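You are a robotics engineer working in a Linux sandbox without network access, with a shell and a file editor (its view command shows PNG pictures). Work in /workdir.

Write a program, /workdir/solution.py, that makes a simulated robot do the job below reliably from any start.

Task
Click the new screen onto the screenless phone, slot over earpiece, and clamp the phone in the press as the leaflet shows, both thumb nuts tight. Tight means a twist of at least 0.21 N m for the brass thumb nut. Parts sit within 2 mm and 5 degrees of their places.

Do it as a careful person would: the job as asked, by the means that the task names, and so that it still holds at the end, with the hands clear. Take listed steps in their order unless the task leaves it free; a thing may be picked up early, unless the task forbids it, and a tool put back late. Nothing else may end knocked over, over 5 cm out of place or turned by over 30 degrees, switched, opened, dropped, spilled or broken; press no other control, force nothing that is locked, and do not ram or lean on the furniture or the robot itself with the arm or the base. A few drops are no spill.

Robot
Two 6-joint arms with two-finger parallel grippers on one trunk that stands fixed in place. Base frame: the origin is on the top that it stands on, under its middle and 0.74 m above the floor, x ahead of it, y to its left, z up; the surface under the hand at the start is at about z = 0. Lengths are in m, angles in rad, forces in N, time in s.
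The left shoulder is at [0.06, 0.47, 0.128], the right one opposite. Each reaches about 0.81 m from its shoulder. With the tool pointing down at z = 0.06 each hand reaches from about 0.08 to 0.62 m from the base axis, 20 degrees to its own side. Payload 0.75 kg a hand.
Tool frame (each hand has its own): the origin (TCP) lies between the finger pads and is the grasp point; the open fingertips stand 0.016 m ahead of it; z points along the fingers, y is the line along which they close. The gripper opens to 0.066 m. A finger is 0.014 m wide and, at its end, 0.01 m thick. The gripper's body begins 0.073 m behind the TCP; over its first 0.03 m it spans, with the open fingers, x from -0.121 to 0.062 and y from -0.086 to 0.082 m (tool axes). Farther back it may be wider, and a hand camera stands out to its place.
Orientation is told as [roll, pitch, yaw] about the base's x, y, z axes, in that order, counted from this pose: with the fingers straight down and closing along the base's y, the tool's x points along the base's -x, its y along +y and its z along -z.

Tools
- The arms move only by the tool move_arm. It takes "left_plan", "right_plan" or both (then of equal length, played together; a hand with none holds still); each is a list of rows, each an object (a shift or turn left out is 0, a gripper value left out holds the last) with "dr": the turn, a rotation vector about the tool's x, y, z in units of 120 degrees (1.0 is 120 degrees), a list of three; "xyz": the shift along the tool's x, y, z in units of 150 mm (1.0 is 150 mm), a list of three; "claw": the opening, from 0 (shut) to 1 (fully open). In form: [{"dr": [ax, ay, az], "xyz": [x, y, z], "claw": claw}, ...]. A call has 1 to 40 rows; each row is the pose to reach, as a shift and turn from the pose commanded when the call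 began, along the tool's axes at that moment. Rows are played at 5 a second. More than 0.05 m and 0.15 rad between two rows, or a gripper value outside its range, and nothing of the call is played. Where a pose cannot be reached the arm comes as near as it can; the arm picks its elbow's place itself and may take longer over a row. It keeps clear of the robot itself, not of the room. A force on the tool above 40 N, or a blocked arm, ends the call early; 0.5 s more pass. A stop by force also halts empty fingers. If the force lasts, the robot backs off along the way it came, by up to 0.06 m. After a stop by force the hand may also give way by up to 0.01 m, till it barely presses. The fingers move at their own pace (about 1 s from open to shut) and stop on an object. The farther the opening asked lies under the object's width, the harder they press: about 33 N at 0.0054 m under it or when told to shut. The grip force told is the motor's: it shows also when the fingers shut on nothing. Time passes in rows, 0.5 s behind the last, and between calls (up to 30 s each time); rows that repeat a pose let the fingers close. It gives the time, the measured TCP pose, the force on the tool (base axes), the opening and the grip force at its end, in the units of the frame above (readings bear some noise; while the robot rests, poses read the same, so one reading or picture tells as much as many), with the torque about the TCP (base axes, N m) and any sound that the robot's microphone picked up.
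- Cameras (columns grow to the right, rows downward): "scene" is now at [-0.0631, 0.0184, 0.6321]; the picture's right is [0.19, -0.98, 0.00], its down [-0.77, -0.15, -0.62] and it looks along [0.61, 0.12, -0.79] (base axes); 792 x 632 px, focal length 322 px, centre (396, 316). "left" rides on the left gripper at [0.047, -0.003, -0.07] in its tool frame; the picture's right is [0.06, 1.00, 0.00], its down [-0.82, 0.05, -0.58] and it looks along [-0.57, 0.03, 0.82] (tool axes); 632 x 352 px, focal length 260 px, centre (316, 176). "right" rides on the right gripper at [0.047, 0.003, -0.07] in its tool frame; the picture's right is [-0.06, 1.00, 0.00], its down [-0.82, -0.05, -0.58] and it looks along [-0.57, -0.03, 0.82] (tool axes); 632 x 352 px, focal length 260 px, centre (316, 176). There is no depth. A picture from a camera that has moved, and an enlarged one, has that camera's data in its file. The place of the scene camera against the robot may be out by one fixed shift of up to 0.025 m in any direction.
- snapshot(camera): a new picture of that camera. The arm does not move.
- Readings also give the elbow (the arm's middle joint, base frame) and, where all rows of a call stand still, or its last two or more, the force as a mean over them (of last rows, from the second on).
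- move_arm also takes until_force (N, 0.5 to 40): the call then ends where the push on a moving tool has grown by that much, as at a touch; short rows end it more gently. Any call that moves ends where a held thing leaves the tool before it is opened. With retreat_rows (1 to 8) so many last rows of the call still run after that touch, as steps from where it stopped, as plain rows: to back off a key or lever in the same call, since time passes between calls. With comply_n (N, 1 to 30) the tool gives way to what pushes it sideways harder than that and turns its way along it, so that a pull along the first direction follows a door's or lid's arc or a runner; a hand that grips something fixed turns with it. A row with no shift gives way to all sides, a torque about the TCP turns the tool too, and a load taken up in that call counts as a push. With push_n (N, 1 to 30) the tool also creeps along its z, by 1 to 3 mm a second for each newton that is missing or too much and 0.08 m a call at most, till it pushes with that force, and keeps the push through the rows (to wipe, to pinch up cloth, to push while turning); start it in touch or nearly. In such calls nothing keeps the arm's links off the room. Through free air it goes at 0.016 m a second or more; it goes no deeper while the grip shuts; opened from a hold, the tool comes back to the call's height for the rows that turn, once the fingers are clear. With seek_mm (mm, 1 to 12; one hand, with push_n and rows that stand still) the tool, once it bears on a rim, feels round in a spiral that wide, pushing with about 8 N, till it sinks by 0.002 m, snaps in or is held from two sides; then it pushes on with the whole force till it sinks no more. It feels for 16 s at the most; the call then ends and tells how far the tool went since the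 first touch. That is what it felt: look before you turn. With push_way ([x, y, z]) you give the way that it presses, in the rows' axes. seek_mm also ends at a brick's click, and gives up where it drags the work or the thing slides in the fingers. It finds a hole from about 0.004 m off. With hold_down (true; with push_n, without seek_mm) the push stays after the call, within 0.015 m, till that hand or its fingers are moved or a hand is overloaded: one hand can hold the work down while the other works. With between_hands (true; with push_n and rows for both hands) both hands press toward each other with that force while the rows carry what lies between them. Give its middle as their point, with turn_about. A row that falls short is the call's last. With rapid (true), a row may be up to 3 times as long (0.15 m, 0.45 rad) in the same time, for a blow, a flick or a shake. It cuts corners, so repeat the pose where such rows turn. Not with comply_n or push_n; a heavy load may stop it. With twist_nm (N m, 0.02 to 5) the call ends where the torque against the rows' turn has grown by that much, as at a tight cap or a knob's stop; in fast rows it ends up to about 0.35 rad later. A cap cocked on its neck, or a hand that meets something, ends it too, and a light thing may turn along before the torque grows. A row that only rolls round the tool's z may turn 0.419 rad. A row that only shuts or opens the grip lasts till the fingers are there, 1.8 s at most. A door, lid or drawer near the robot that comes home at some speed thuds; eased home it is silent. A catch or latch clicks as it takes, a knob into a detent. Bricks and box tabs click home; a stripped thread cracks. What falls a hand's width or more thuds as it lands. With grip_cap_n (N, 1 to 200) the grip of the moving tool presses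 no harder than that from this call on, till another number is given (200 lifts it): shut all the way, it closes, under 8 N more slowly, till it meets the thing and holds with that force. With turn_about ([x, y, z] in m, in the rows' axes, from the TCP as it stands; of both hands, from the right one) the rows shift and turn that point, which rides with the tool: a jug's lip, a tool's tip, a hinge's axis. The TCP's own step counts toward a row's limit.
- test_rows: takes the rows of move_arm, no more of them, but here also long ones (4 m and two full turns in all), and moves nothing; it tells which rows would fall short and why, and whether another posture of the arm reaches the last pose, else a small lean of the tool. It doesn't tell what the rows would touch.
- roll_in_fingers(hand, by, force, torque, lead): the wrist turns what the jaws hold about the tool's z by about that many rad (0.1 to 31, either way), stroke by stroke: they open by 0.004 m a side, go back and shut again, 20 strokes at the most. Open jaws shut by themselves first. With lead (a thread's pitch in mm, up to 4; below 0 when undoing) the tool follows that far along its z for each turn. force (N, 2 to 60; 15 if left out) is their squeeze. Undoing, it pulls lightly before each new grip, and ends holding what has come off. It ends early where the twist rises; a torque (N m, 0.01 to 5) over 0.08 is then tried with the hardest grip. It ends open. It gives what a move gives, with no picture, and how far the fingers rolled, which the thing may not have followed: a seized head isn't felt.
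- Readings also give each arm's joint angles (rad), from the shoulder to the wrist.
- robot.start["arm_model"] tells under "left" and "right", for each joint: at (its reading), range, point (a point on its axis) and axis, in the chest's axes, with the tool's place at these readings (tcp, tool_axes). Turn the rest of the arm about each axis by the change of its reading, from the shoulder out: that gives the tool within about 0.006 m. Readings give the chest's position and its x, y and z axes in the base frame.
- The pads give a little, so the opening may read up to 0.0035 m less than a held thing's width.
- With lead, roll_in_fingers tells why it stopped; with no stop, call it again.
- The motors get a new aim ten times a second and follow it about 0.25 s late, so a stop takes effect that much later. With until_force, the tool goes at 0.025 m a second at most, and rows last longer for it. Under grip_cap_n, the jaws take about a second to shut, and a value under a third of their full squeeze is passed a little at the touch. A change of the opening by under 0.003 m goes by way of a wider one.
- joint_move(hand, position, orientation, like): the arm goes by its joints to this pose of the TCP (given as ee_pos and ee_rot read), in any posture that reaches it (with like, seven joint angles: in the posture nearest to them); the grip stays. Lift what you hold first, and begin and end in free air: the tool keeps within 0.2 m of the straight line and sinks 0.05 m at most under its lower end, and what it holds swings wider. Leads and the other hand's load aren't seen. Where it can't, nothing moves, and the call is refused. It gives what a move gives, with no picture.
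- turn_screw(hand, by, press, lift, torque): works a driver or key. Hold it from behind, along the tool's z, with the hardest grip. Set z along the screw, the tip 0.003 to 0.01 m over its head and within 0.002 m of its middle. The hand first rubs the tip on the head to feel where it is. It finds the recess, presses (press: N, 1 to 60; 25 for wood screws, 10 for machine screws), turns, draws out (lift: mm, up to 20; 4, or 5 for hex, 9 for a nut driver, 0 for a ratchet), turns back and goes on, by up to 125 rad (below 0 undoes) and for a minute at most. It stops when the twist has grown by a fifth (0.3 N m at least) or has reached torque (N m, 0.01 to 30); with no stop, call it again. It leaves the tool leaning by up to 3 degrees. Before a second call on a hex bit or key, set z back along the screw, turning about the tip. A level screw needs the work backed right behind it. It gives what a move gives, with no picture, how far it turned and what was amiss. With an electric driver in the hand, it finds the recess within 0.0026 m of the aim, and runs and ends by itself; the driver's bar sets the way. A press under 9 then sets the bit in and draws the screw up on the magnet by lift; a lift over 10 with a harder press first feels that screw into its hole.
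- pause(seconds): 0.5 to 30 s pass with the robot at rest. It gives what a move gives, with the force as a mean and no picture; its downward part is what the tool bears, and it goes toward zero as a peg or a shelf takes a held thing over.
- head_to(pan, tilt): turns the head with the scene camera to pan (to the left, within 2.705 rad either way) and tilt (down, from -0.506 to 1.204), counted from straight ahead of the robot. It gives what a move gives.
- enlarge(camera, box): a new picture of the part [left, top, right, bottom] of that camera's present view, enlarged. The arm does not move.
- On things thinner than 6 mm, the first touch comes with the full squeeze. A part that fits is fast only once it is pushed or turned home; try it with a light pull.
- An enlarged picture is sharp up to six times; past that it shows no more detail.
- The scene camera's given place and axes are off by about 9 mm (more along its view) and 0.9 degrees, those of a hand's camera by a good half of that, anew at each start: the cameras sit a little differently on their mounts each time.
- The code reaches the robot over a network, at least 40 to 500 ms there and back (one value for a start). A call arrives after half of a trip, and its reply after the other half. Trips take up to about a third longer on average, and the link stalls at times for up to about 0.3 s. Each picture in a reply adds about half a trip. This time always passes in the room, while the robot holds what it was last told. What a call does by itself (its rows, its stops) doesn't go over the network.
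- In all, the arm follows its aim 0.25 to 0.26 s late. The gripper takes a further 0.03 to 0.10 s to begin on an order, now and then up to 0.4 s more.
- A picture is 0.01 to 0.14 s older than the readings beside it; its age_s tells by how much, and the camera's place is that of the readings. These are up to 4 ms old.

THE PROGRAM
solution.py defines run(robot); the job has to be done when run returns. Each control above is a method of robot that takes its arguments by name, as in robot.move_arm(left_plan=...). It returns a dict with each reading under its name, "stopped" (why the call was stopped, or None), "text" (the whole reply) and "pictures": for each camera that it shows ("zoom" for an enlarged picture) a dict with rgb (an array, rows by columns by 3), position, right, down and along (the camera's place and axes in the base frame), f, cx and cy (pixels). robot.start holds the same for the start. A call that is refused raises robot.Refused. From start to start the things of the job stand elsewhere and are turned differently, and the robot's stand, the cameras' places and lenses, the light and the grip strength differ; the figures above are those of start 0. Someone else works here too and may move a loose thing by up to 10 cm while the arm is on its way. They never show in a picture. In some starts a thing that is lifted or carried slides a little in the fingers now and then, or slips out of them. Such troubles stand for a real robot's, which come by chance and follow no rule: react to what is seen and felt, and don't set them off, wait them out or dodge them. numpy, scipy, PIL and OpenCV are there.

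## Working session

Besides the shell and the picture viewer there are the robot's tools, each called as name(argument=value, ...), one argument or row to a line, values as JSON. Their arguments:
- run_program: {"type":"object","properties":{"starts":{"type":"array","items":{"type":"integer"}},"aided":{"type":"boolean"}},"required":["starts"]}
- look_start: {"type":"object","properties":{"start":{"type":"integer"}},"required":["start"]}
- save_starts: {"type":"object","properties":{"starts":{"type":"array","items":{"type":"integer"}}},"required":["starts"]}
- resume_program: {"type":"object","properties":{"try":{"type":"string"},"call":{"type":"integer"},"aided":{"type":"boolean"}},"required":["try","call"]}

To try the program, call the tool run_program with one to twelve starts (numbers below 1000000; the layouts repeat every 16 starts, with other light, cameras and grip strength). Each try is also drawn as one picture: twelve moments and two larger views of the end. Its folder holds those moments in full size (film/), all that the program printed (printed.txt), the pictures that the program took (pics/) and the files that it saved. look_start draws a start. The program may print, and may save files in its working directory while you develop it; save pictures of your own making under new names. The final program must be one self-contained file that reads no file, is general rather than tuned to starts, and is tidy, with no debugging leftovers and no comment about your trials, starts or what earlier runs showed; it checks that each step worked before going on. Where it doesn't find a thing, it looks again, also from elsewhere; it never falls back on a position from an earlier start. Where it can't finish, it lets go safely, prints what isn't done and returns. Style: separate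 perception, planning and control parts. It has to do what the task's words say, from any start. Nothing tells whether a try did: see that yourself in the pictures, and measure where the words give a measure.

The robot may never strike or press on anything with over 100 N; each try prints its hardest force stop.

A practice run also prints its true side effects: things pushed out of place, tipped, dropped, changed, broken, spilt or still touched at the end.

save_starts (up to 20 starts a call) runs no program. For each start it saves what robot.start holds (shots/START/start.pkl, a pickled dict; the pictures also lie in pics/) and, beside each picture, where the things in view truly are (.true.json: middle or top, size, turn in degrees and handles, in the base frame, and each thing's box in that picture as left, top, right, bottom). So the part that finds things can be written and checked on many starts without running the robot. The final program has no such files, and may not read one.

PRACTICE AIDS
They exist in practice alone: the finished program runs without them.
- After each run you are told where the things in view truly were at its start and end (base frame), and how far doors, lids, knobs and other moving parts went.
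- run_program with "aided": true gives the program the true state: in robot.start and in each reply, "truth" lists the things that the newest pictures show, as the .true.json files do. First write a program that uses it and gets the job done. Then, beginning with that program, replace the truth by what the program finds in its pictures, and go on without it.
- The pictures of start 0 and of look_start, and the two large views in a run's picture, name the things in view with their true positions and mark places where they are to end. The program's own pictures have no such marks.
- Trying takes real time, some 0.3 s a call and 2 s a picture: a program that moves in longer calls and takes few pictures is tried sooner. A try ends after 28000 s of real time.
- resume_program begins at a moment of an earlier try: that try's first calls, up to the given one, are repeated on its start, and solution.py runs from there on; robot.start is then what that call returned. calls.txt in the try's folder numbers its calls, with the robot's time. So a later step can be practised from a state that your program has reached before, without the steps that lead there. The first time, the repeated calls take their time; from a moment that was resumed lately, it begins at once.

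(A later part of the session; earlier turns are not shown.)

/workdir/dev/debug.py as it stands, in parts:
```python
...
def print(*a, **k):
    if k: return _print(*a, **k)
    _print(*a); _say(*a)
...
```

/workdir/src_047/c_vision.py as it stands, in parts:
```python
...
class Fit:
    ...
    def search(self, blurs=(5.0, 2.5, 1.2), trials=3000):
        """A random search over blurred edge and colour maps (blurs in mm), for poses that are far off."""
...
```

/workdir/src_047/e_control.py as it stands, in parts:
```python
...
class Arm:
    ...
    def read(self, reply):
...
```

View /workdir/runs/047_start305/film.png

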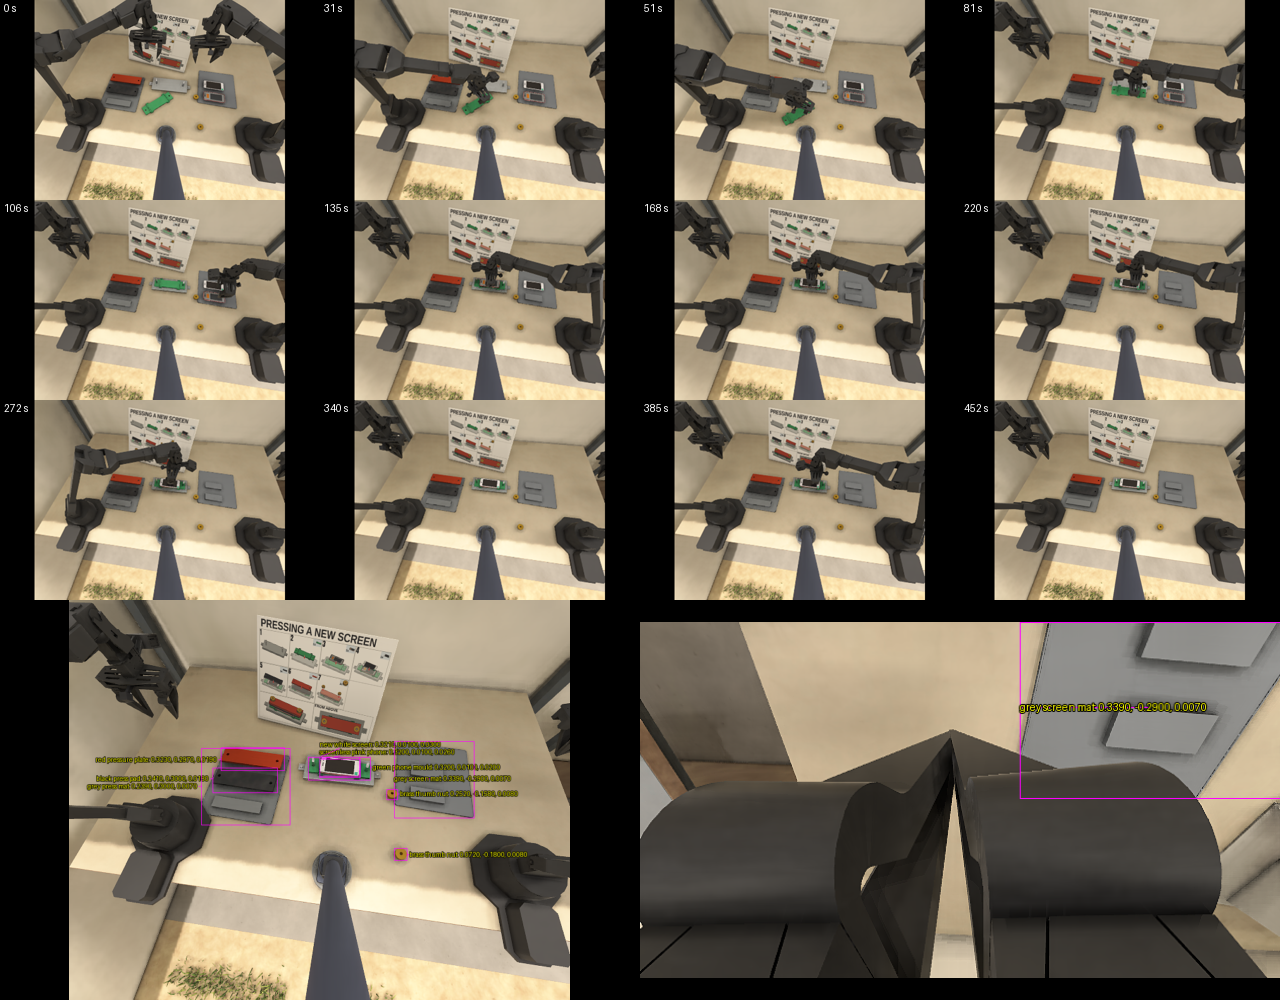

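```bash
cd /workdir; sed -n '/^\[208/,$p' runs/047_start305/log.txt | cut -c1-230 | head -40; cat > /tmp/clk.py <<'E'
import glob,re,numpy as np
num=r'(-?\d+\.\d+)'
pat=re.compile(r'in press \(%s %s %s \| %s %s %s\)'%((num,)*6))
for f in sorted(glob.glob('/workdir/runs/0[34]*/log.txt')):
    L=open(f).read().split('\n'); ph=None; sc=None; cur=None; step=None; out=[]; held=None
    for l in L:
        m=re.search(r'=== step (\d)',l)
        if m: step=int(m.group(1))
        m=re.search(r'\] stack (\w+) True',l)
        if m: cur=m.group(1)
        m=pat.search(l)
        if m and 'part moved' in l:
            v=np.array(m.groups(),float)
            if cur=='phone': ph=v
            if cur=='screen': sc=v
        if step==3 and 'grip/let_go' in l: held=sc
        if step==4 and 'sink/press_on' in l and ph is not None and sc is not None:
            d=sc-ph; d[5]=(d[5]+180)%360-180
            F=re.search(r'F \[(.*?)\]',l).group(1).split(',')[2]
            if not out: out.append('d(%.1f %.1f z%.1f | r%.1f p%.1f y%.1f)'%(d[0],d[1],sc[2],sc[3],sc[4],d[5]))
            out.append(F)
        if step in(3,4) and 'heard' in l: out.append(l.split('heard:')[1][:6])
        if step in(3,4) and 'wipe' in l: out.append('wipe')
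    if out: print(f.split('/')[3],' '.join(out)[:130])
E
python3 /tmp/clk.py
```

```text
[208  769s] stack screen True {} hand moved (-0.26 0.08 0.04 | 0.03 -0.01 0.00) err (0.17 0.21 0.10 | 1.21 -0.52 -1.27)
[208  769s]        c.press:0.83/66 c.mould:0.87/45 c.phone:0.67/18 c.screen:1.00/61 f.press:0.93/231 f.mould:0.94/141 f.phone:0.58/43 f.screen:0.98/103
[208  769s]        part moved (0.13 0.43 -0.63 | 0.12 -0.53 -0.31) in press (0.0 -0.4 28.6 | 0.6 0.0 178.8) in hand (30.3 0.3 -32.8 | 0.4 -0.1 -0.0)
[209  771s]     l go/hover 3 rows; at (320.8 40.0 50.3 | 0.1 -0.0 -91.1) lag [ 1.3  0.6 -0.8 -1.8 -1.2  0.6] F [1.4, -1.7, -0.2] Tz 0.01 gap 0.2
[210  773s]     l sink/press_on 5 rows; at (320.7 39.9 46.1 | -0.1 0.2 -91.1) lag [ -0.4 -26.7   0.2   1.8  -3.9  -0.8] F [-2.5, 3.8, 9.0] Tz -0.01 gap 0.2
[211  776s]     move_arm stopped: None ['heard: snap']
[211  776s]     l sink/press_on 5 rows; at (321.3 39.2 45.3 | -0.1 0.4 -90.9) lag [  0.5 -34.5  -8.7  -2.2   5.5   5.1] F [-3.9, 7.0, 17.1] Tz 0.04 gap 0.2
[212  779s]     move_arm stopped: None ['heard: pop']
[212  779s]     l go/press_on 6 rows; at (320.1 41.3 76.8 | -0.1 0.1 -90.9) lag [ 0.2 -1.   3.8  0.5  0.6  2.4] F [-0.8, 2.5, -1.0] Tz -0.03 gap 0.2
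[214  784s] stack screen True {} hand moved (0.08 0.03 0.04 | -0.01 0.01 0.04) err (0.22 0.20 0.13 | 1.22 -0.52 -1.18)
[214  784s]        c.press:0.95/68 c.mould:0.93/47 c.phone:0.90/21 c.screen:1.00/62 f.press:0.93/230 f.mould:0.96/142 f.phone:0.58/43 f.screen:0.96/111
[214  784s]        part moved (0.29 0.25 0.06 | -0.02 -0.15 0.41) in press (-0.3 -0.7 28.7 | 0.6 -0.1 179.2) in hand (32.4 1.5 -48.0 | 0.7 -0.3 -0.0)
[214  784s] Trying again: the screen does not click.
[215  789s]     l travel/park 24 rows; at (300.5 469.3 221.2 | -0.1 -0.2 0.1) lag [ 1.5 -0.4 -3.9  1.5  1.3  2.6] F [0.3, 0.5, 0.9] Tz 0.01 gap 0.2
[218  808s] find screen True (319.8 9.2 30.4 | 0.4 -0.0 -90.9) f.screen:0.98/156
[219  814s]     l travel/inspect 26 rows; at (318.5 5.0 86.2 | 0.1 0.1 -91.1) lag [ 3.4  0.2  6.5 -3.3 -5.7  0.6] F [-0.2, 1.3, -1.2] Tz 0.02 gap 66.3
[221  820s] stack screen True {} hand moved (-0.12 0.06 0.04 | -0.06 -0.05 0.02) err (0.20 0.26 -0.01 | 1.13 -0.58 -1.06)
[221  820s]        c.press:0.92/111 c.mould:0.95/53 c.phone:0.92/37 c.screen:0.99/110 f.press:0.90/230 f.mould:0.99/157 f.phone:0.73/44 f.screen:0.96/124
[221  820s]        part moved (-0.17 0.96 -1.52 | 0.14 -0.09 -0.03) in press (-0.2 -0.6 28.8 | 0.6 -0.2 179.2) in hand (-4.3 2.0 -57.3 | 0.4 -0.3 0.2)
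[221  820s] Traceback (most recent call last):
  File "solution.py", line 2535, in run
    _say('=== step', k, name); step(); _save(job, k + 1)
                               ~~~~^^
  File "solution.py", line 2320, in click_screen
    raise Trouble('the screen does not click')
<run_path>.Trouble: the screen does not click

[222  821s]     l grip/withdraw/run 1 rows; at (318.7 4.6 86.9 | 0.2 0.1 -91.1) lag [ 3.5  1.1  2.1 -3.3 -2.3  0.6] F [-0.2, 1.5, -0.5] Tz -0.01 gap 66.3
[223  825s]     l travel/park 25 rows; at (299.7 468.9 221.3 | -0.2 -0.2 0.1) lag [ 1.6 -3.4 -1.7  3.4  1.8  3.6] F [2.0, -0.8, 1.8] Tz 0.04 gap 66.3
[224  826s] SOUNDS ['snap', 'pop'] calls 224 real 826
035_start12  snap'
036_start10 wipe  snap'
036_start9 wipe wipe wipe wipe  snap'
038_start11  snap'  3.9
038_start13  snap'  9.5
038_start14  snap'  10.7
038_start15  snap'  10.3
040_start104 wipe wipe wipe wipe  snap'  7.5  pop']  snap'  10.3  pop']  snap'  11.7
040_start108  snap'  7.9
040_start112  snap'  7.5
040_start113  snap'  8.1  pop']  snap'  6.5
040_start114  snap'  9.8
040_start115  snap'  14.1
040_start116  snap'  8.2
040_start117  snap'  8.0
044_start105  snap'  12.4
044_start106  snap'  12.6
044_start107  snap'  7.1
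044_start109  snap'  10.5
044_start110  snap'  10.0
044_start111  snap' wipe wipe  13.5
044_start118  snap'  7.8
044_start119  snap'  10.0
045_start208  snap'  9.6
045_start209  snap'  8.9
045_start210  snap'  8.3
045_start211  snap'  10.8
045_start212  snap'  14.1
045_start213  snap'  9.3
045_start222  snap'  8.0
045_start228  snap'  12.9
046_start230  snap'  7.4
046_start231  snap'  9.8  pop']  snap'  12.7
046_start232  snap'  12.0
046_start233  snap'  6.8
046_start234  snap'  11.6
046_start235  snap'  8.9
046_start236  snap'  10.6
046_start237  snap'  9.3
046_start239  snap'  9.4
046_start243  snap'  9.3  pop']  snap'  15.5
047_start304  snap'  9.6
047_start305 d(0.1 0.7 z29.2 | r0.7 p0.3 y-2.4)  9.5  16.2  8.0  15.2  10.3  17.7  10.5  15.1  8.9  15.6  9.4  15.6  9.7  14.3  9.2  16.5  9.0 
047_start306  snap'  13.1
047_start307 d(-0.9 0.4 z28.8 | r0.7 p0.2 y1.2)  9.2  snap'  22.9  pop']  snap'  14.6
047_start308  snap'  15.8
047_start309  snap'  7.5  pop']  snap'  9.3
047_start310  snap'  7.9  pop']  snap'  10.3
047_start314  snap'  11.8  pop']  snap'  13.6
047_start316  snap'  9.4  pop']  snap'  10.6
047_start318  snap'  8.1  pop']  snap'  10.7
```

```bash
cd /workdir; cat > /tmp/clk.py <<'E'
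import glob,re,numpy as np
num=r'(-?\d+\.\d+)'
pat=re.compile(r'in press \(%s %s %s \| %s %s %s\)'%((num,)*6))
def fmt(sc,ph):
    d=sc-ph; d[5]=(d[5]+180)%360-180
    return '(%4.1f %4.1f z%.1f|r%4.1f p%4.1f y%4.1f)'%(d[0],d[1],sc[2],sc[3],sc[4],d[5])
for f in sorted(glob.glob('/workdir/runs/0[34]*/log.txt')):
    L=open(f).read().split('\n'); ph=None; sc=None; cur=None; step=None; out=[]; first=True; after=False
    for l in L:
        m=re.search(r'=== step (\d)',l)
        if m:
            step=int(m.group(1))
            if step==5 and out and ph is not None: out.append('END'+fmt(sc,ph))
        m=re.search(r'\] stack (\w+) True',l)
        if m: cur=m.group(1)
        m=pat.search(l)
        if m and 'part moved' in l:
            v=np.array(m.groups(),float)
            if cur=='phone': ph=v
            if cur=='screen':
                sc=v
                if after and ph is not None: out.append('laid'+fmt(sc,ph)); after=False
        if ph is None or sc is None: continue
        if step==3 and 'grip/let_go/place' in l: out.append('held'+fmt(sc,ph)); after=True
        if step==4 and 'sink/press_on' in l:
            F=re.search(r'F \[(.*?)\]',l).group(1).split(',')[2]
            out.append(F.strip())
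        if step in(3,4) and 'heard' in l: out.append(l.split('heard:')[1][1:2].upper())
        if step in(3,4) and 'wipe' in l: out.append('w')
    if out: print(f.split('/')[3][1:].replace('_start',' '),' '.join(out)[:170])
E
python3 /tmp/clk.py
```

```text
35 12 S END( 0.0  0.2 z27.6|r 0.2 p 0.7 y 0.0)
36 10 w S END(-0.2 -0.4 z27.6|r 0.9 p 0.2 y-0.1)
36 9 w w w w S END(-0.3  0.0 z27.6|r 0.0 p 0.3 y-0.3)
38 11 held( 0.3 -0.4 z40.0|r 0.3 p-0.0 y-0.2) laid( 0.3  0.0 z28.9|r-0.1 p 0.1 y-0.1) S 3.9 END( 0.1  0.2 z27.8|r-0.1 p 0.2 y 0.0)
38 13 held( 0.5 -0.4 z39.6|r 1.1 p 0.3 y 0.0) laid(-0.1  0.2 z29.1|r 0.1 p 0.1 y 0.2) S 9.5 END(-0.1  0.3 z27.8|r 0.2 p 0.4 y 0.5)
38 14 held( 0.2  0.1 z33.8|r 0.2 p 0.4 y-0.1) laid( 0.0  0.4 z29.2|r-0.0 p-0.1 y-0.1) S 10.7 END( 0.2  0.2 z28.1|r-0.1 p 0.0 y 0.0)
38 15 held( 0.0 -0.1 z41.3|r 0.3 p-0.3 y-0.2) laid( 0.4  0.1 z28.8|r-0.0 p 0.2 y-0.1) S 10.3 END(-0.2  0.4 z28.0|r-0.1 p 0.3 y-0.1)
40 104 held( 0.3 -0.5 z40.2|r-1.2 p 0.1 y-0.1) laid( 0.4  0.1 z30.3|r-0.1 p-0.8 y-3.8) w w w w held( 1.2  0.0 z34.4|r 0.2 p 0.3 y-1.1) laid( 0.5  0.7 z28.9|r-0.3 p 0.4 y-1.1) S 
40 108 held( 0.2 -0.9 z40.4|r-0.0 p 0.2 y 0.0) laid(-0.2 -0.2 z28.8|r 0.2 p 0.3 y-0.1) S 7.9 END(-0.1  0.1 z27.7|r 0.2 p 0.3 y 0.0)
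40 112 held( 0.2 -0.1 z35.7|r 0.4 p 0.2 y-0.1) laid( 0.1 -0.1 z28.6|r 0.1 p 0.3 y 0.1) S 7.5 END(-0.1  0.6 z28.3|r 0.1 p 0.3 y 0.1)
40 113 held( 0.4  0.2 z39.2|r-0.1 p 0.3 y 0.1) laid( 0.2  0.1 z29.4|r-0.1 p-0.2 y 0.4) S 8.1 P S 6.5 END( 0.1 -0.2 z27.6|r-0.0 p 0.2 y 0.3)
40 114 held( 1.1  0.0 z38.8|r 0.2 p-0.2 y-0.1) laid( 0.5  0.3 z29.0|r 0.1 p 0.0 y-0.1) S 9.8 END( 0.3  0.4 z28.2|r-0.2 p-0.2 y-0.3)
40 115 held(-0.2 -1.0 z40.0|r-0.1 p 0.0 y 0.2) laid(-0.5  0.1 z28.5|r 0.1 p 0.1 y 0.1) S 14.1 END(-0.3 -0.1 z27.2|r 0.2 p 0.0 y 0.1)
40 116 held(-0.7 -0.9 z40.3|r 0.1 p-0.0 y 0.0) laid(-0.5 -0.2 z28.6|r 0.1 p 0.1 y 0.0) S 8.2 END(-0.2  0.0 z27.4|r 0.2 p 0.2 y 0.1)
40 117 held( 0.7 -0.7 z40.9|r 0.0 p 0.4 y-0.3) laid( 0.4  0.4 z30.4|r-0.2 p-0.2 y 0.0) S 8.0 END( 0.4  0.2 z28.9|r-0.8 p-0.1 y-0.1)
44 105 held( 0.4 -0.4 z40.2|r 0.4 p 0.2 y 0.1) laid( 0.0  0.2 z28.7|r 0.6 p 0.1 y 0.1) S 12.4 END( 0.1  0.2 z27.7|r 0.7 p 0.2 y 0.1)
44 106 held( 0.4 -0.8 z40.6|r 0.5 p 0.0 y 0.2) laid( 0.1  0.0 z29.0|r 0.7 p 0.2 y 0.5) S 12.6 END(-0.1  0.1 z27.9|r 0.8 p 0.4 y 0.5)
44 107 held( 0.8 -0.4 z40.3|r 0.4 p 0.1 y-0.1) laid(-0.1  0.6 z29.0|r 0.7 p-0.0 y-0.2) S 7.1 END( 0.2  0.5 z28.2|r 0.8 p-0.1 y-0.2)
44 109 held( 1.0 -0.1 z41.7|r-0.1 p 1.1 y 0.2) laid( 0.3  0.4 z28.6|r 0.3 p 0.4 y 0.1) S 10.5 END( 0.0  0.2 z27.5|r 0.6 p 0.1 y 0.0)
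44 110 held( 0.6 -0.1 z39.1|r-0.2 p 0.2 y 0.0) laid( 0.0  0.0 z28.8|r 0.5 p 0.0 y 0.0) S 10.0 END( 0.1  0.1 z27.5|r 0.5 p 0.0 y 0.0)
44 111 held( 0.7 -0.3 z39.4|r 0.4 p 0.7 y 0.1) laid(-2.2  0.7 z28.9|r 0.6 p 0.1 y 0.2) S w w 13.5 END( 0.4  0.9 z27.7|r 0.9 p 0.2 y-0.2)
44 118 held( 0.5 -0.3 z39.4|r 0.3 p 0.1 y-0.1) laid( 0.1  0.4 z28.9|r 0.6 p 0.0 y 0.1) S 7.8 END( 0.0  0.3 z27.8|r 0.8 p 0.1 y 0.2)
44 119 held( 0.5 -0.3 z39.1|r 0.4 p 0.1 y-0.1) laid( 0.4 -0.1 z28.7|r 0.8 p 0.4 y 0.1) S 10.0 END( 0.1  0.3 z27.9|r 0.9 p 0.2 y 0.0)
45 208 held( 0.0 -0.3 z36.4|r-0.0 p 0.1 y 0.0) laid( 0.2  0.3 z28.8|r 0.7 p 0.5 y 0.4) S 9.6 END(-0.1  0.1 z27.7|r 1.0 p 0.3 y 0.2)
45 209 held( 0.6 -0.1 z40.7|r 0.0 p 0.2 y 0.0) laid(-0.2  0.0 z28.8|r 0.5 p 0.1 y 0.1) S 8.9 END( 0.1  0.5 z28.3|r 0.7 p 0.1 y 0.1)
45 210 held( 0.6 -0.5 z40.8|r-0.2 p 0.2 y 0.1) laid(-0.4  0.0 z29.1|r 0.3 p-0.1 y 0.2) S 8.3 END(-0.0 -0.2 z27.9|r 0.3 p-0.1 y 0.2)
45 211 held(-0.5 -0.7 z39.7|r 0.4 p-0.5 y 0.0) laid(-0.2 -0.1 z29.0|r 0.6 p 0.2 y-0.1) S 10.8 END(-0.2  0.0 z27.7|r 0.8 p 0.3 y 0.0)
45 212 held(-1.6 -1.0 z41.0|r-0.6 p-0.0 y 0.2) laid( 0.0  0.0 z28.7|r 0.3 p 0.1 y 0.0) S 14.1 END(-0.3  0.0 z27.6|r 0.4 p 0.1 y 0.1)
45 213 held( 0.3 -0.1 z40.4|r 0.2 p 0.1 y 0.0) laid(-0.2  0.3 z29.1|r 0.7 p 0.1 y 0.2) S 9.3 END( 0.1  0.2 z27.9|r 0.9 p 0.1 y 0.2)
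45 222 held( 0.4 -0.3 z40.4|r 0.3 p 0.1 y-0.2) laid( 0.3  0.0 z29.3|r 0.8 p-0.2 y-0.2) S 8.0 END( 0.2  0.2 z27.9|r 0.8 p-0.2 y-0.2)
45 228 held(-1.0 -1.1 z40.4|r 0.0 p 0.0 y-0.1) laid(-0.4  0.0 z28.7|r 0.4 p 0.1 y-0.1) S 12.9 END(-0.2  0.1 z27.5|r 0.6 p 0.3 y 0.0)
46 230 held( 1.1 -0.5 z41.0|r 0.2 p 0.2 y 0.0) laid( 0.1  0.1 z28.7|r 0.4 p 0.2 y 0.1) S 7.4 END( 0.0  0.3 z27.9|r 0.4 p 0.1 y 0.1)
46 231 held( 0.3 -0.8 z38.7|r 0.7 p 0.9 y 0.1) laid( 0.1 -0.2 z29.0|r 0.7 p 0.1 y 0.4) S 9.8 P S 12.7 END( 0.1  0.1 z27.9|r 0.8 p 0.4 y 0.4)
46 232 held( 1.6 -0.5 z41.5|r-0.1 p 0.3 y-0.1) laid(-0.1  0.8 z29.0|r 0.3 p-0.0 y 0.1) S 12.0 END( 0.0  0.9 z28.2|r 0.1 p 0.3 y 0.3)
46 233 held( 0.6 -0.2 z40.1|r 0.1 p 0.1 y 0.1) laid( 0.4  0.2 z29.1|r 0.8 p-0.1 y 0.2) S 6.8 END( 0.1  0.2 z27.8|r 0.9 p-0.1 y 0.2)
46 234 held( 0.4 -0.2 z38.6|r 1.4 p 0.5 y 0.0) laid( 0.2 -0.1 z28.7|r 0.6 p 0.2 y 0.0) S 11.6 END( 0.0  0.2 z27.6|r 0.9 p 0.3 y 0.2)
46 235 held( 0.5 -0.6 z40.5|r 0.2 p-0.0 y 0.2) laid( 0.5 -0.3 z28.5|r 0.4 p 0.3 y 0.0) S 8.9 END( 0.4  0.1 z27.6|r 0.7 p 0.1 y-0.1)
46 236 held( 0.5 -0.4 z39.4|r 0.3 p-0.0 y 0.1) laid(-0.1  0.0 z28.8|r 0.8 p 0.2 y 0.0) S 10.6 END(-0.2  0.6 z28.3|r 0.7 p 0.2 y 0.1)
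46 237 held( 0.7  0.2 z40.4|r 0.2 p 0.0 y 0.0) laid(-0.2  0.2 z28.6|r 0.6 p 0.1 y 0.1) S 9.3 END( 0.0  0.2 z27.5|r 0.9 p-0.0 y 0.1)
46 239 held( 0.8 -0.7 z40.1|r 0.4 p 0.3 y-0.1) laid(-0.1 -0.1 z28.6|r 0.5 p 0.2 y-0.3) S 9.4 END( 0.0  0.2 z27.7|r 0.7 p 0.3 y-0.2)
46 243 held(-1.4 -1.0 z39.3|r 0.1 p-0.4 y-0.2) laid(-0.3 -0.2 z28.6|r 0.2 p 0.0 y 0.5) S 9.3 P S 15.5 END(-0.2  0.1 z27.6|r 0.1 p 0.4 y 0.6)
47 304 held(-0.2 -0.2 z39.3|r 0.7 p 0.0 y-0.1) laid(-0.2  0.1 z28.7|r 0.6 p 0.2 y-0.3) S 9.6 END(-0.2  0.0 z27.5|r 0.8 p 0.3 y-0.2)
47 305 held( 0.6 -0.2 z40.3|r 0.1 p-0.1 y 0.3) laid( 0.2  0.3 z28.7|r 0.7 p 0.3 y-2.3) 9.5 16.2 8.0 15.2 10.3 17.7 10.5 15.1 8.9 15.6 9.4 15.6 9.7 14.3 9.2 16.5 9.0 S 17.1 P
47 306 held( 0.7 -0.7 z39.9|r 0.5 p 0.5 y 0.0) laid( 0.5 -0.1 z28.8|r 0.8 p 0.0 y 0.0) S 13.1 END( 0.2  0.0 z27.6|r 0.9 p-0.1 y-0.1)
47 307 held(-0.7 -1.0 z41.7|r 0.6 p-0.4 y-0.3) laid(-1.0  0.3 z28.7|r 0.7 p 0.1 y 1.1) 9.2 S 22.9 P S 14.6 END(-0.9  0.2 z27.8|r 0.7 p 0.4 y 0.7)
47 308 held(-0.6 -0.3 z37.9|r-0.0 p-0.4 y-0.2) laid(-0.2  0.0 z28.6|r 0.2 p 0.1 y-0.2) S 15.8 END(-0.2 -0.2 z27.2|r 0.3 p 0.1 y-0.2)
47 309 held( 0.6 -0.1 z41.0|r 0.4 p 0.3 y 0.3) laid(-0.2  0.3 z29.1|r 0.6 p 0.1 y 0.5) S 7.5 P S 9.3 END( 0.1  0.2 z27.6|r 0.6 p 0.1 y 0.0)
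47 310 held( 0.2 -0.4 z39.7|r 0.5 p 0.3 y 0.4) laid( 0.4 -1.4 z30.1|r 0.6 p-0.6 y 0.2) S 7.9 P S 10.3 END( 0.0  0.5 z28.1|r 0.9 p-0.3 y-0.2)
47 314 held( 0.9  0.0 z42.4|r-0.2 p 0.5 y 0.2) laid( 0.4  0.2 z28.8|r 0.6 p 0.3 y 0.6) S 11.8 P S 13.6 END( 0.0  0.2 z27.8|r 0.6 p 0.4 y 0.5)
47 316 held( 0.4 -0.4 z37.9|r 0.1 p 0.2 y 0.2) laid(-0.2  0.2 z28.8|r 0.5 p-0.0 y 0.4) S 9.4 P S 10.6 END( 0.2  0.1 z27.4|r 0.4 p 0.1 y 0.2)
47 318 held( 0.4 -0.4 z40.1|r 0.2 p-0.3 y 0.2) laid( 0.1  0.7 z28.9|r 0.8 p 0.1 y-0.5) S 8.1 P S 10.7 END( 0.0  0.3 z27.7|r 0.9 p 0.0 y-0.3)
```

```bash
cd /workdir; for r in 040_start104 036_start9 036_start10 044_start111; do echo == $r; sed -n '/=== step 3/,/=== step 5/p' runs/$r/log.txt | grep -E "part moved|wipe|heard|let_go|Trying|plan " | sed 's/part moved ([^)]*)//; s/in hand.*//; s/lag \[[^]]*\]//' | cut -c1-170 | tail -42; done; cat runs/047_start305/calls.txt | sed -n 100,110p
```

```text
== 040_start104
[140  425s]         in press (0.7 55.2 15.0 | 29.4 -0.2 179.9) 
[140  426s] plan screen None
[140  427s] plan screen None
[140  429s] plan screen ('0.88', 'right', 'grasp', '(-4.0 0.0 12.8 | 0.0 0.0 180.0)', 'goal', '(262.7 6.8 28.5 | 0.0 0.0 -90.9)')
[140  429s] plan screen ('0.88', 'right', 'grasp', '(-4.0 0.0 12.8 | 0.0 0.0 180.0)', 'goal', '(262.7 6.8 28.5 | 0.0 0.0 -90.9)')
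[140  430s] plan screen ('0.88', 'right', 'grasp', '(-4.0 0.0 12.8 | 0.0 0.0 180.0)', 'goal', '(262.7 6.8 28.5 | 0.0 0.0 -90.9)')
[140  430s] plan screen ('0.88', 'right', 'grasp', '(-4.0 0.0 12.8 | 0.0 0.0 180.0)', 'goal', '(262.7 6.8 28.5 | 0.0 0.0 -90.9)')
[143  446s]     r wipe/drag 26 rows; at (165.2 25.8 16.5 | -0.5 -0.2 89.0)  F [1.6, -2.3, 0.8] Tz -0.01 gap 0.0
[152  486s]         in press (2.2 61.6 10.3 | 18.4 -0.2 179.6) 
[152  487s] plan screen None
[152  488s] plan screen None
[152  490s] plan screen ('0.88', 'right', 'grasp', '(-4.0 0.0 12.8 | 0.0 0.0 180.0)', 'goal', '(262.6 6.9 28.5 | 0.0 0.0 -90.9)')
[152  491s] plan screen ('0.88', 'right', 'grasp', '(-4.0 0.0 12.8 | 0.0 0.0 180.0)', 'goal', '(262.6 6.9 28.5 | 0.0 0.0 -90.9)')
[152  491s] plan screen ('0.88', 'right', 'grasp', '(-4.0 0.0 12.8 | 0.0 0.0 180.0)', 'goal', '(262.6 6.9 28.5 | 0.0 0.0 -90.9)')
[152  491s] plan screen ('0.87', 'right', 'grasp', '(-4.0 0.0 12.8 | 0.0 0.0 180.0)', 'goal', '(262.6 6.9 28.5 | 0.0 0.0 -90.9)')
[155  508s]     r wipe/drag 25 rows; at (158.1 24.9 18.7 | -0.1 0.6 88.7)  F [-0.9, -1.2, -0.1] Tz 0.04 gap 0.0
[164  557s]         in press (6.6 77.6 1.2 | -0.1 -0.0 -179.7) 
[164  558s] plan screen None
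[164  559s] plan screen None
[164  561s] plan screen ('0.88', 'right', 'grasp', '(-4.0 0.0 12.8 | 0.0 0.0 180.0)', 'goal', '(263.1 6.9 28.5 | 0.0 0.0 -91.0)')
[164  562s] plan screen ('0.88', 'right', 'grasp', '(-4.0 0.0 12.8 | 0.0 0.0 180.0)', 'goal', '(263.1 6.9 28.5 | 0.0 0.0 -91.0)')
[164  562s] plan screen ('0.88', 'right', 'grasp', '(-4.0 0.0 12.8 | 0.0 0.0 180.0)', 'goal', '(263.1 6.9 28.5 | 0.0 0.0 -91.0)')
[164  562s] plan screen ('0.88', 'right', 'grasp', '(-4.0 0.0 12.8 | 0.0 0.0 180.0)', 'goal', '(263.1 6.9 28.5 | 0.0 0.0 -91.0)')
[167  580s]     r wipe/drag 21 rows; at (158.6 27.0 18.9 | -0.4 -0.1 89.5)  F [1.4, -0.1, 1.8] Tz 0.03 gap 0.1
[176  625s]         in press (12.1 104.8 2.8 | -1.2 0.4 -178.7) 
[176  625s] plan screen ('1.48', 'right', 'grasp', '(-4.0 0.0 15.8 | 0.0 0.0 180.0)', 'goal', '(263.1 6.6 28.5 | 0.0 0.0 -91.0)')
[190  666s]         in press (-2.8 0.1 44.3 | -0.3 -0.1 179.6) 
[194  676s]         in press (-0.6 0.6 34.4 | 0.2 0.3 179.1) 
[196  680s]     r grip/let_go/place 1 rows; at (262.9 10.5 45.2 | 0.2 0.8 88.9)  F [-0.1, -0.7, -0.6] Tz 0.04 gap 62.4
[197  682s]     r go/let_go 5 rows; at (262.4 9.7 80.9 | 0.4 0.9 89.0)  F [0.0, 0.6, 0.6] Tz 0.01 gap 62.4
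[199  686s]         in press (-1.3 1.3 28.9 | -0.3 0.4 179.1) 
[202  694s]         in press (-1.3 1.3 28.8 | -0.3 0.5 179.2) 
[204  698s]     move_arm stopped: None ['heard: snap']
[205  700s]     move_arm stopped: None ['heard: pop']
[207  703s]         in press (-1.5 1.2 28.8 | -0.3 0.5 179.5) 
[210  711s]         in press (-1.2 1.2 28.7 | -0.3 -0.0 179.3) 
[212  715s]     move_arm stopped: None ['heard: snap']
[213  717s]     move_arm stopped: None ['heard: pop']
[215  720s]         in press (-1.0 0.9 27.4 | -0.4 0.0 179.7) 
[220  738s]         in press (-1.2 1.0 27.4 | -0.4 -0.1 179.8) 
[222  741s]     move_arm stopped: None ['heard: snap']
[225  747s]         in press (-1.3 1.0 27.6 | -0.4 -0.0 179.8) 
== 036_start9
[212  764s] plan screen ('4.29', 'right', 'grasp', '(28.8 0.0 17.3 | 0.0 -10.0 180.0)', 'goal', '(320.7 -35.5 28.5 | 0.0 0.0 -89.9)')
[222  786s]         in press (-1.9 83.2 51.5 | -0.1 -0.5 -179.7) 
[222  786s] Trying again: the screen is not to be seen in the hand.
[225  798s]     r grip/let_go 1 rows; at (245.0 -67.4 31.7 | 0.4 -2.6 90.1)  F [-1.3, 0.8, 0.4] Tz 0.03 gap 61.7
[234  831s]         in press (-3.4 74.9 8.5 | 0.0 -7.2 -179.8) 
[234  831s] plan screen ('4.33', 'right', 'grasp', '(28.8 0.0 17.6 | 0.0 -10.0 180.0)', 'goal', '(320.7 -35.4 28.5 | 0.0 0.0 -89.8)')
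[241  846s] Trying again: the fingers missed the screen.
[249  879s]         in press (1.5 74.8 0.8 | -0.2 0.0 179.9) 
[249  879s] plan screen None
[249  880s] plan screen None
[249  881s] plan screen ('0.97', 'right', 'grasp', '(-4.0 0.0 12.8 | 0.0 0.0 180.0)', 'goal', '(320.7 -35.4 28.5 | 0.0 0.0 -89.8)')
[249  881s] plan screen ('0.97', 'right', 'grasp', '(-4.0 0.0 12.8 | 0.0 0.0 180.0)', 'goal', '(320.7 -35.4 28.5 | 0.0 0.0 -89.8)')
[249  882s] plan screen ('0.97', 'right', 'grasp', '(-4.0 0.0 12.8 | 0.0 0.0 180.0)', 'goal', '(320.7 -35.4 28.5 | 0.0 0.0 -89.8)')
[249  882s] plan screen ('0.96', 'right', 'grasp', '(-4.0 0.0 12.8 | 0.0 0.0 180.0)', 'goal', '(320.7 -35.4 28.5 | 0.0 0.0 -89.8)')
[249  882s] plan drag screen ('right', '(245.1 -29.2 17.8 | 0.0 0.0 89.9)', array([-19.31,   5.22,   0.  ]))
[252  898s]     r wipe 21 rows; at (220.8 -22.3 19.7 | -0.4 -0.5 89.2)  F [0.7, -2.6, 5.4] Tz -0.02 gap 0.1
[261  933s]         in press (9.7 99.7 1.7 | -0.5 0.3 179.8) 
[261  933s] plan screen ('1.56', 'right', 'grasp', '(-4.0 0.0 15.8 | 0.0 0.0 180.0)', 'goal', '(320.8 -35.7 28.5 | 0.0 0.0 -89.8)')
[273  964s]         in press (-2.4 78.2 53.3 | -0.1 -0.1 179.6) 
[275  968s] Trying again: the right arm was stopped in row 4 (right hand): the held thing left the tool.
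[283  995s]         in press (-1.9 75.4 0.9 | -0.2 -0.0 -179.6) 
[283  995s] plan screen None
[283  996s] plan screen None
[283  997s] plan screen ('0.97', 'right', 'grasp', '(-4.0 0.0 12.8 | 0.0 0.0 180.0)', 'goal', '(320.7 -35.5 28.5 | 0.0 0.0 -89.8)')
[283  997s] plan screen ('0.97', 'right', 'grasp', '(-4.0 0.0 12.8 | 0.0 0.0 180.0)', 'goal', '(320.7 -35.5 28.5 | 0.0 0.0 -89.8)')
[283  998s] plan screen ('0.97', 'right', 'grasp', '(-4.0 0.0 12.8 | 0.0 0.0 180.0)', 'goal', '(320.7 -35.5 28.5 | 0.0 0.0 -89.8)')
[283  998s] plan screen ('0.96', 'right', 'grasp', '(-4.0 0.0 12.8 | 0.0 0.0 180.0)', 'goal', '(320.7 -35.5 28.5 | 0.0 0.0 -89.8)')
[283  998s] plan drag screen ('right', '(244.5 -32.6 17.8 | 0.0 0.0 90.3)', array([-19.35,   5.07,   0.  ]))
[286 1015s]     r wipe 21 rows; at (220.7 -25.6 19.8 | -0.4 -0.5 89.6)  F [0.5, -2.9, 7.2] Tz 0.0 gap 0.0
[295 1047s]         in press (5.9 99.0 1.4 | -0.4 0.2 179.9) 
[295 1047s] plan screen ('1.57', 'right', 'grasp', '(-4.0 0.0 15.8 | 0.0 0.0 180.0)', 'goal', '(320.8 -35.7 28.5 | 0.0 0.0 -89.8)')
[307 1075s]         in press (-1.0 82.4 54.8 | 0.2 0.1 179.7) 
[309 1081s] Trying again: the right arm was stopped in row 10 (right hand): the held thing left the tool.
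[317 1107s]         in press (-2.1 7.6 28.5 | -0.1 0.3 -179.7) 
[317 1108s] plan screen ('1.37', 'right', 'grasp', '(-4.0 0.0 14.5 | 0.0 0.0 180.0)', 'goal', '(320.6 -35.7 28.5 | 0.0 0.0 -89.9)')
[327 1141s]         in press (-3.8 4.3 34.1 | -0.3 -0.1 179.4) 
[331 1150s]         in press (-0.1 -1.0 32.8 | 0.2 0.6 -179.9) 
[333 1154s]     r grip/let_go 1 rows; at (320.1 -35.0 45.3 | -0.5 -0.3 90.0)  F [2.1, 2.5, 0.1] Tz -0.01 gap 62.7
[336 1158s]         in press (-0.9 -0.8 28.7 | -0.0 0.2 179.9) 
[339 1164s]         in press (-1.0 -0.8 28.7 | -0.1 0.2 180.0) 
[341 1168s]     move_arm stopped: None ['heard: snap']
[344 1175s]         in press (-0.9 -0.7 27.6 | 0.0 0.3 -179.9) 
== 036_start10
[ 97  271s] plan screen ('1.86', 'right', 'grasp', '(1.6 -0.0 11.4 | 0.0 -20.0 180.0)', 'goal', '(318.5 59.5 28.5 | 0.0 0.0 -89.5)')
[105  292s] Trying again: forced drop of the screen.
[113  325s]         in press (-91.1 81.9 -1.6 | 1.0 0.3 -169.2) 
[113  326s] plan screen ('3.80', 'left', 'grasp', '(-26.0 0.0 15.8 | 0.0 0.0 0.0)', 'goal', '(318.6 59.6 28.5 | 0.0 0.0 -89.5)')
[125  360s] Trying again: the fingers find no room beside the screen.
[133  395s]         in press (-91.1 81.9 -1.4 | 0.9 0.3 -169.2) 
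[133  395s] plan screen ('4.64', 'left', 'grasp', '(-28.8 0.0 17.3 | 0.0 -10.0 0.0)', 'goal', '(318.7 59.6 28.5 | 0.0 0.0 -89.6)')
[140  420s] Trying again: the fingers find no room beside the screen.
[148  457s]         in press (-91.1 81.9 -1.5 | 1.0 0.3 -169.2) 
[148  458s] plan screen ('5.30', 'left', 'grasp', '(-26.0 0.0 15.8 | 0.0 0.0 0.0)', 'goal', '(318.7 59.7 28.5 | 0.0 0.0 -89.6)')
[148  460s] plan screen ('0.90', 'left', 'grasp', '(4.0 0.0 12.8 | 0.0 0.0 0.0)', 'goal', '(318.7 59.7 28.5 | 0.0 0.0 -89.6)')
[148  460s] plan screen ('0.90', 'left', 'grasp', '(4.0 0.0 12.8 | 0.0 0.0 0.0)', 'goal', '(318.7 59.7 28.5 | 0.0 0.0 -89.6)')
[148  461s] plan screen ('0.90', 'left', 'grasp', '(4.0 0.0 12.8 | 0.0 0.0 0.0)', 'goal', '(318.7 59.7 28.5 | 0.0 0.0 -89.6)')
[148  461s] plan screen ('0.91', 'left', 'grasp', '(4.0 0.0 12.8 | 0.0 0.0 0.0)', 'goal', '(318.7 59.7 28.5 | 0.0 0.0 -89.6)')
[148  461s] plan drag screen ('right', '(236.1 -28.1 17.8 | 0.0 0.0 101.6)', array([-16.7 ,  11.01,   0.  ]))
[151  477s]     r wipe 21 rows; at (210.6 -10.8 17.2 | -0.1 0.1 101.6)  F [-0.7, -0.3, 0.6] Tz 0.01 gap 0.0
[160  515s]         in press (-77.0 104.9 -3.0 | 1.4 -0.2 -169.1) 
[160  515s] plan screen ('1.50', 'left', 'grasp', '(4.0 0.0 15.8 | 0.0 0.0 0.0)', 'goal', '(318.7 59.8 28.5 | 0.0 0.0 -89.7)')
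[170  539s]         in press (0.0 85.5 52.6 | 0.4 0.8 179.0) 
[175  553s]         in press (-0.7 -0.8 32.6 | 0.2 -0.1 179.5) 
[177  557s]     l grip/let_go 1 rows; at (317.6 55.8 44.4 | -0.9 0.1 -89.7)  F [0.9, -1.0, 0.1] Tz -0.03 gap 62.3
[180  562s]         in press (-0.7 -0.8 28.8 | 0.8 0.0 179.5) 
[183  569s]         in press (-0.7 -0.9 28.7 | 0.9 0.2 179.6) 
[185  573s]     move_arm stopped: None ['heard: snap']
[188  579s]         in press (-0.9 -0.6 27.6 | 0.9 0.2 179.6) 
== 044_start111
[ 66  212s] plan screen ('1.86', 'right', 'grasp', '(0.2 -0.0 11.0 | 0.0 -15.0 180.0)', 'goal', '(317.2 51.6 28.5 | 0.0 0.0 -90.3)')
[ 77  243s]         in press (-1.2 -1.4 48.2 | 0.9 0.1 179.9) 
[ 81  251s]         in press (-0.0 -0.3 39.4 | 0.4 0.7 -179.6) 
[ 83  254s]     r grip/let_go/place 1 rows; at (316.7 49.3 46.9 | -0.0 -14.9 89.7)  F [1.5, 1.1, 0.6] Tz 0.01 gap 62.2
[ 84  256s]     r go/let_go 5 rows; at (317.7 50.2 80.9 | -0.2 -15.0 89.8)  F [3.2, 5.2, 0.9] Tz 0.02 gap 62.2
[ 86  259s]         in press (-2.9 0.7 28.9 | 0.6 0.1 -179.5) 
[ 86  259s] plan screen ('1.40', 'left', 'grasp', '(4.0 0.0 14.6 | 0.0 0.0 0.0)', 'goal', '(317.2 51.6 28.5 | 0.0 0.0 -90.3)')
[ 95  278s] Trying again: the fingers missed the screen.
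[103  302s]         in press (-2.8 1.7 29.1 | 0.7 0.2 -179.5) 
[103  303s] plan screen ('2.50', 'left', 'grasp', '(19.0 0.0 15.7 | 0.0 0.0 0.0)', 'goal', '(316.6 51.9 28.5 | 0.0 0.0 -90.4)')
[110  316s] Trying again: the fingers missed the screen.
[118  354s]         in press (-2.8 1.4 29.1 | 0.7 0.3 -179.1) 
[118  355s] plan screen ('2.51', 'left', 'grasp', '(6.7 0.0 15.8 | 0.0 10.0 0.0)', 'goal', '(316.6 52.0 28.5 | 0.0 0.0 -90.3)')
[118  358s] plan screen ('2.03', 'left', 'grasp', '(1.2 0.0 14.3 | 0.0 -10.0 0.0)', 'goal', '(316.6 52.0 28.5 | 0.0 0.0 -90.3)')
[118  358s] plan screen ('0.97', 'left', 'grasp', '(4.0 0.0 12.8 | 0.0 0.0 0.0)', 'goal', '(316.6 52.0 28.5 | 0.0 0.0 -90.3)')
[118  358s] plan screen ('2.52', 'left', 'grasp', '(-0.2 0.0 14.9 | 0.0 -15.0 0.0)', 'goal', '(316.6 52.0 28.5 | 0.0 0.0 -90.3)')
[118  359s] plan screen ('0.97', 'left', 'grasp', '(4.0 0.0 12.8 | 0.0 0.0 0.0)', 'goal', '(316.6 52.0 28.5 | 0.0 0.0 -90.3)')
[121  380s]     move_arm stopped: None ['heard: snap']
[121  380s]     l wipe/drag 37 rows; at (209.8 44.3 20.0 | 0.4 -0.4 -89.6)  F [0.1, 0.9, 0.9] Tz -0.03 gap 0.0
[130  418s]         in press (-2.1 1.7 28.4 | 0.7 -0.2 180.0) 
[130  418s] plan screen ('1.62', 'left', 'grasp', '(4.0 0.0 15.7 | 0.0 0.0 0.0)', 'goal', '(316.3 52.0 28.5 | 0.0 0.0 -90.4)')
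[138  430s] Trying again: the fingers missed the screen.
[146  454s]         in press (-2.1 1.5 28.3 | 0.7 -0.2 180.0) 
[146  454s] plan screen ('2.50', 'left', 'grasp', '(19.0 0.0 15.7 | 0.0 0.0 0.0)', 'goal', '(316.4 52.0 28.5 | 0.0 0.0 -90.4)')
[153  463s] Trying again: the fingers missed the screen.
[161  486s]         in press (-1.9 1.5 28.3 | 0.7 -0.2 180.0) 
[161  486s] plan screen ('2.52', 'left', 'grasp', '(6.7 0.0 15.8 | 0.0 10.0 0.0)', 'goal', '(316.4 52.2 28.5 | 0.0 0.0 -90.5)')
[161  487s] plan screen ('2.03', 'left', 'grasp', '(1.2 0.0 14.3 | 0.0 -10.0 0.0)', 'goal', '(316.4 52.2 28.5 | 0.0 0.0 -90.5)')
[161  487s] plan screen ('0.98', 'left', 'grasp', '(4.0 0.0 12.8 | 0.0 0.0 0.0)', 'goal', '(316.4 52.2 28.5 | 0.0 0.0 -90.5)')
[161  488s] plan screen ('2.51', 'left', 'grasp', '(-0.2 0.0 14.9 | 0.0 -15.0 0.0)', 'goal', '(316.4 52.2 28.5 | 0.0 0.0 -90.5)')
[161  488s] plan screen ('0.99', 'left', 'grasp', '(4.0 0.0 12.8 | 0.0 0.0 0.0)', 'goal', '(316.4 52.2 28.5 | 0.0 0.0 -90.5)')
[164  499s]     l wipe/drag 38 rows; at (209.8 46.6 18.2 | 0.1 -0.3 -90.7)  F [-1.1, 0.0, 0.7] Tz -0.03 gap 0.0
[173  522s]         in press (-0.0 1.1 27.7 | 0.8 0.0 -180.0) 
[176  528s]         in press (-0.0 1.1 27.6 | 0.8 0.2 -179.9) 
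[182  538s]         in press (-0.3 0.9 27.7 | 0.9 0.2 -179.9) 
100 165.8 s enlarge
101 168.0 s move_arm
102 169.2 s move_arm
103 171.1 s move_arm
104 171.3 s snapshot
105 171.7 s enlarge
106 180.0 s move_arm
107 181.0 s joint_move
108 188.1 s move_arm
109 188.4 s snapshot
110 188.7 s enlarge
```

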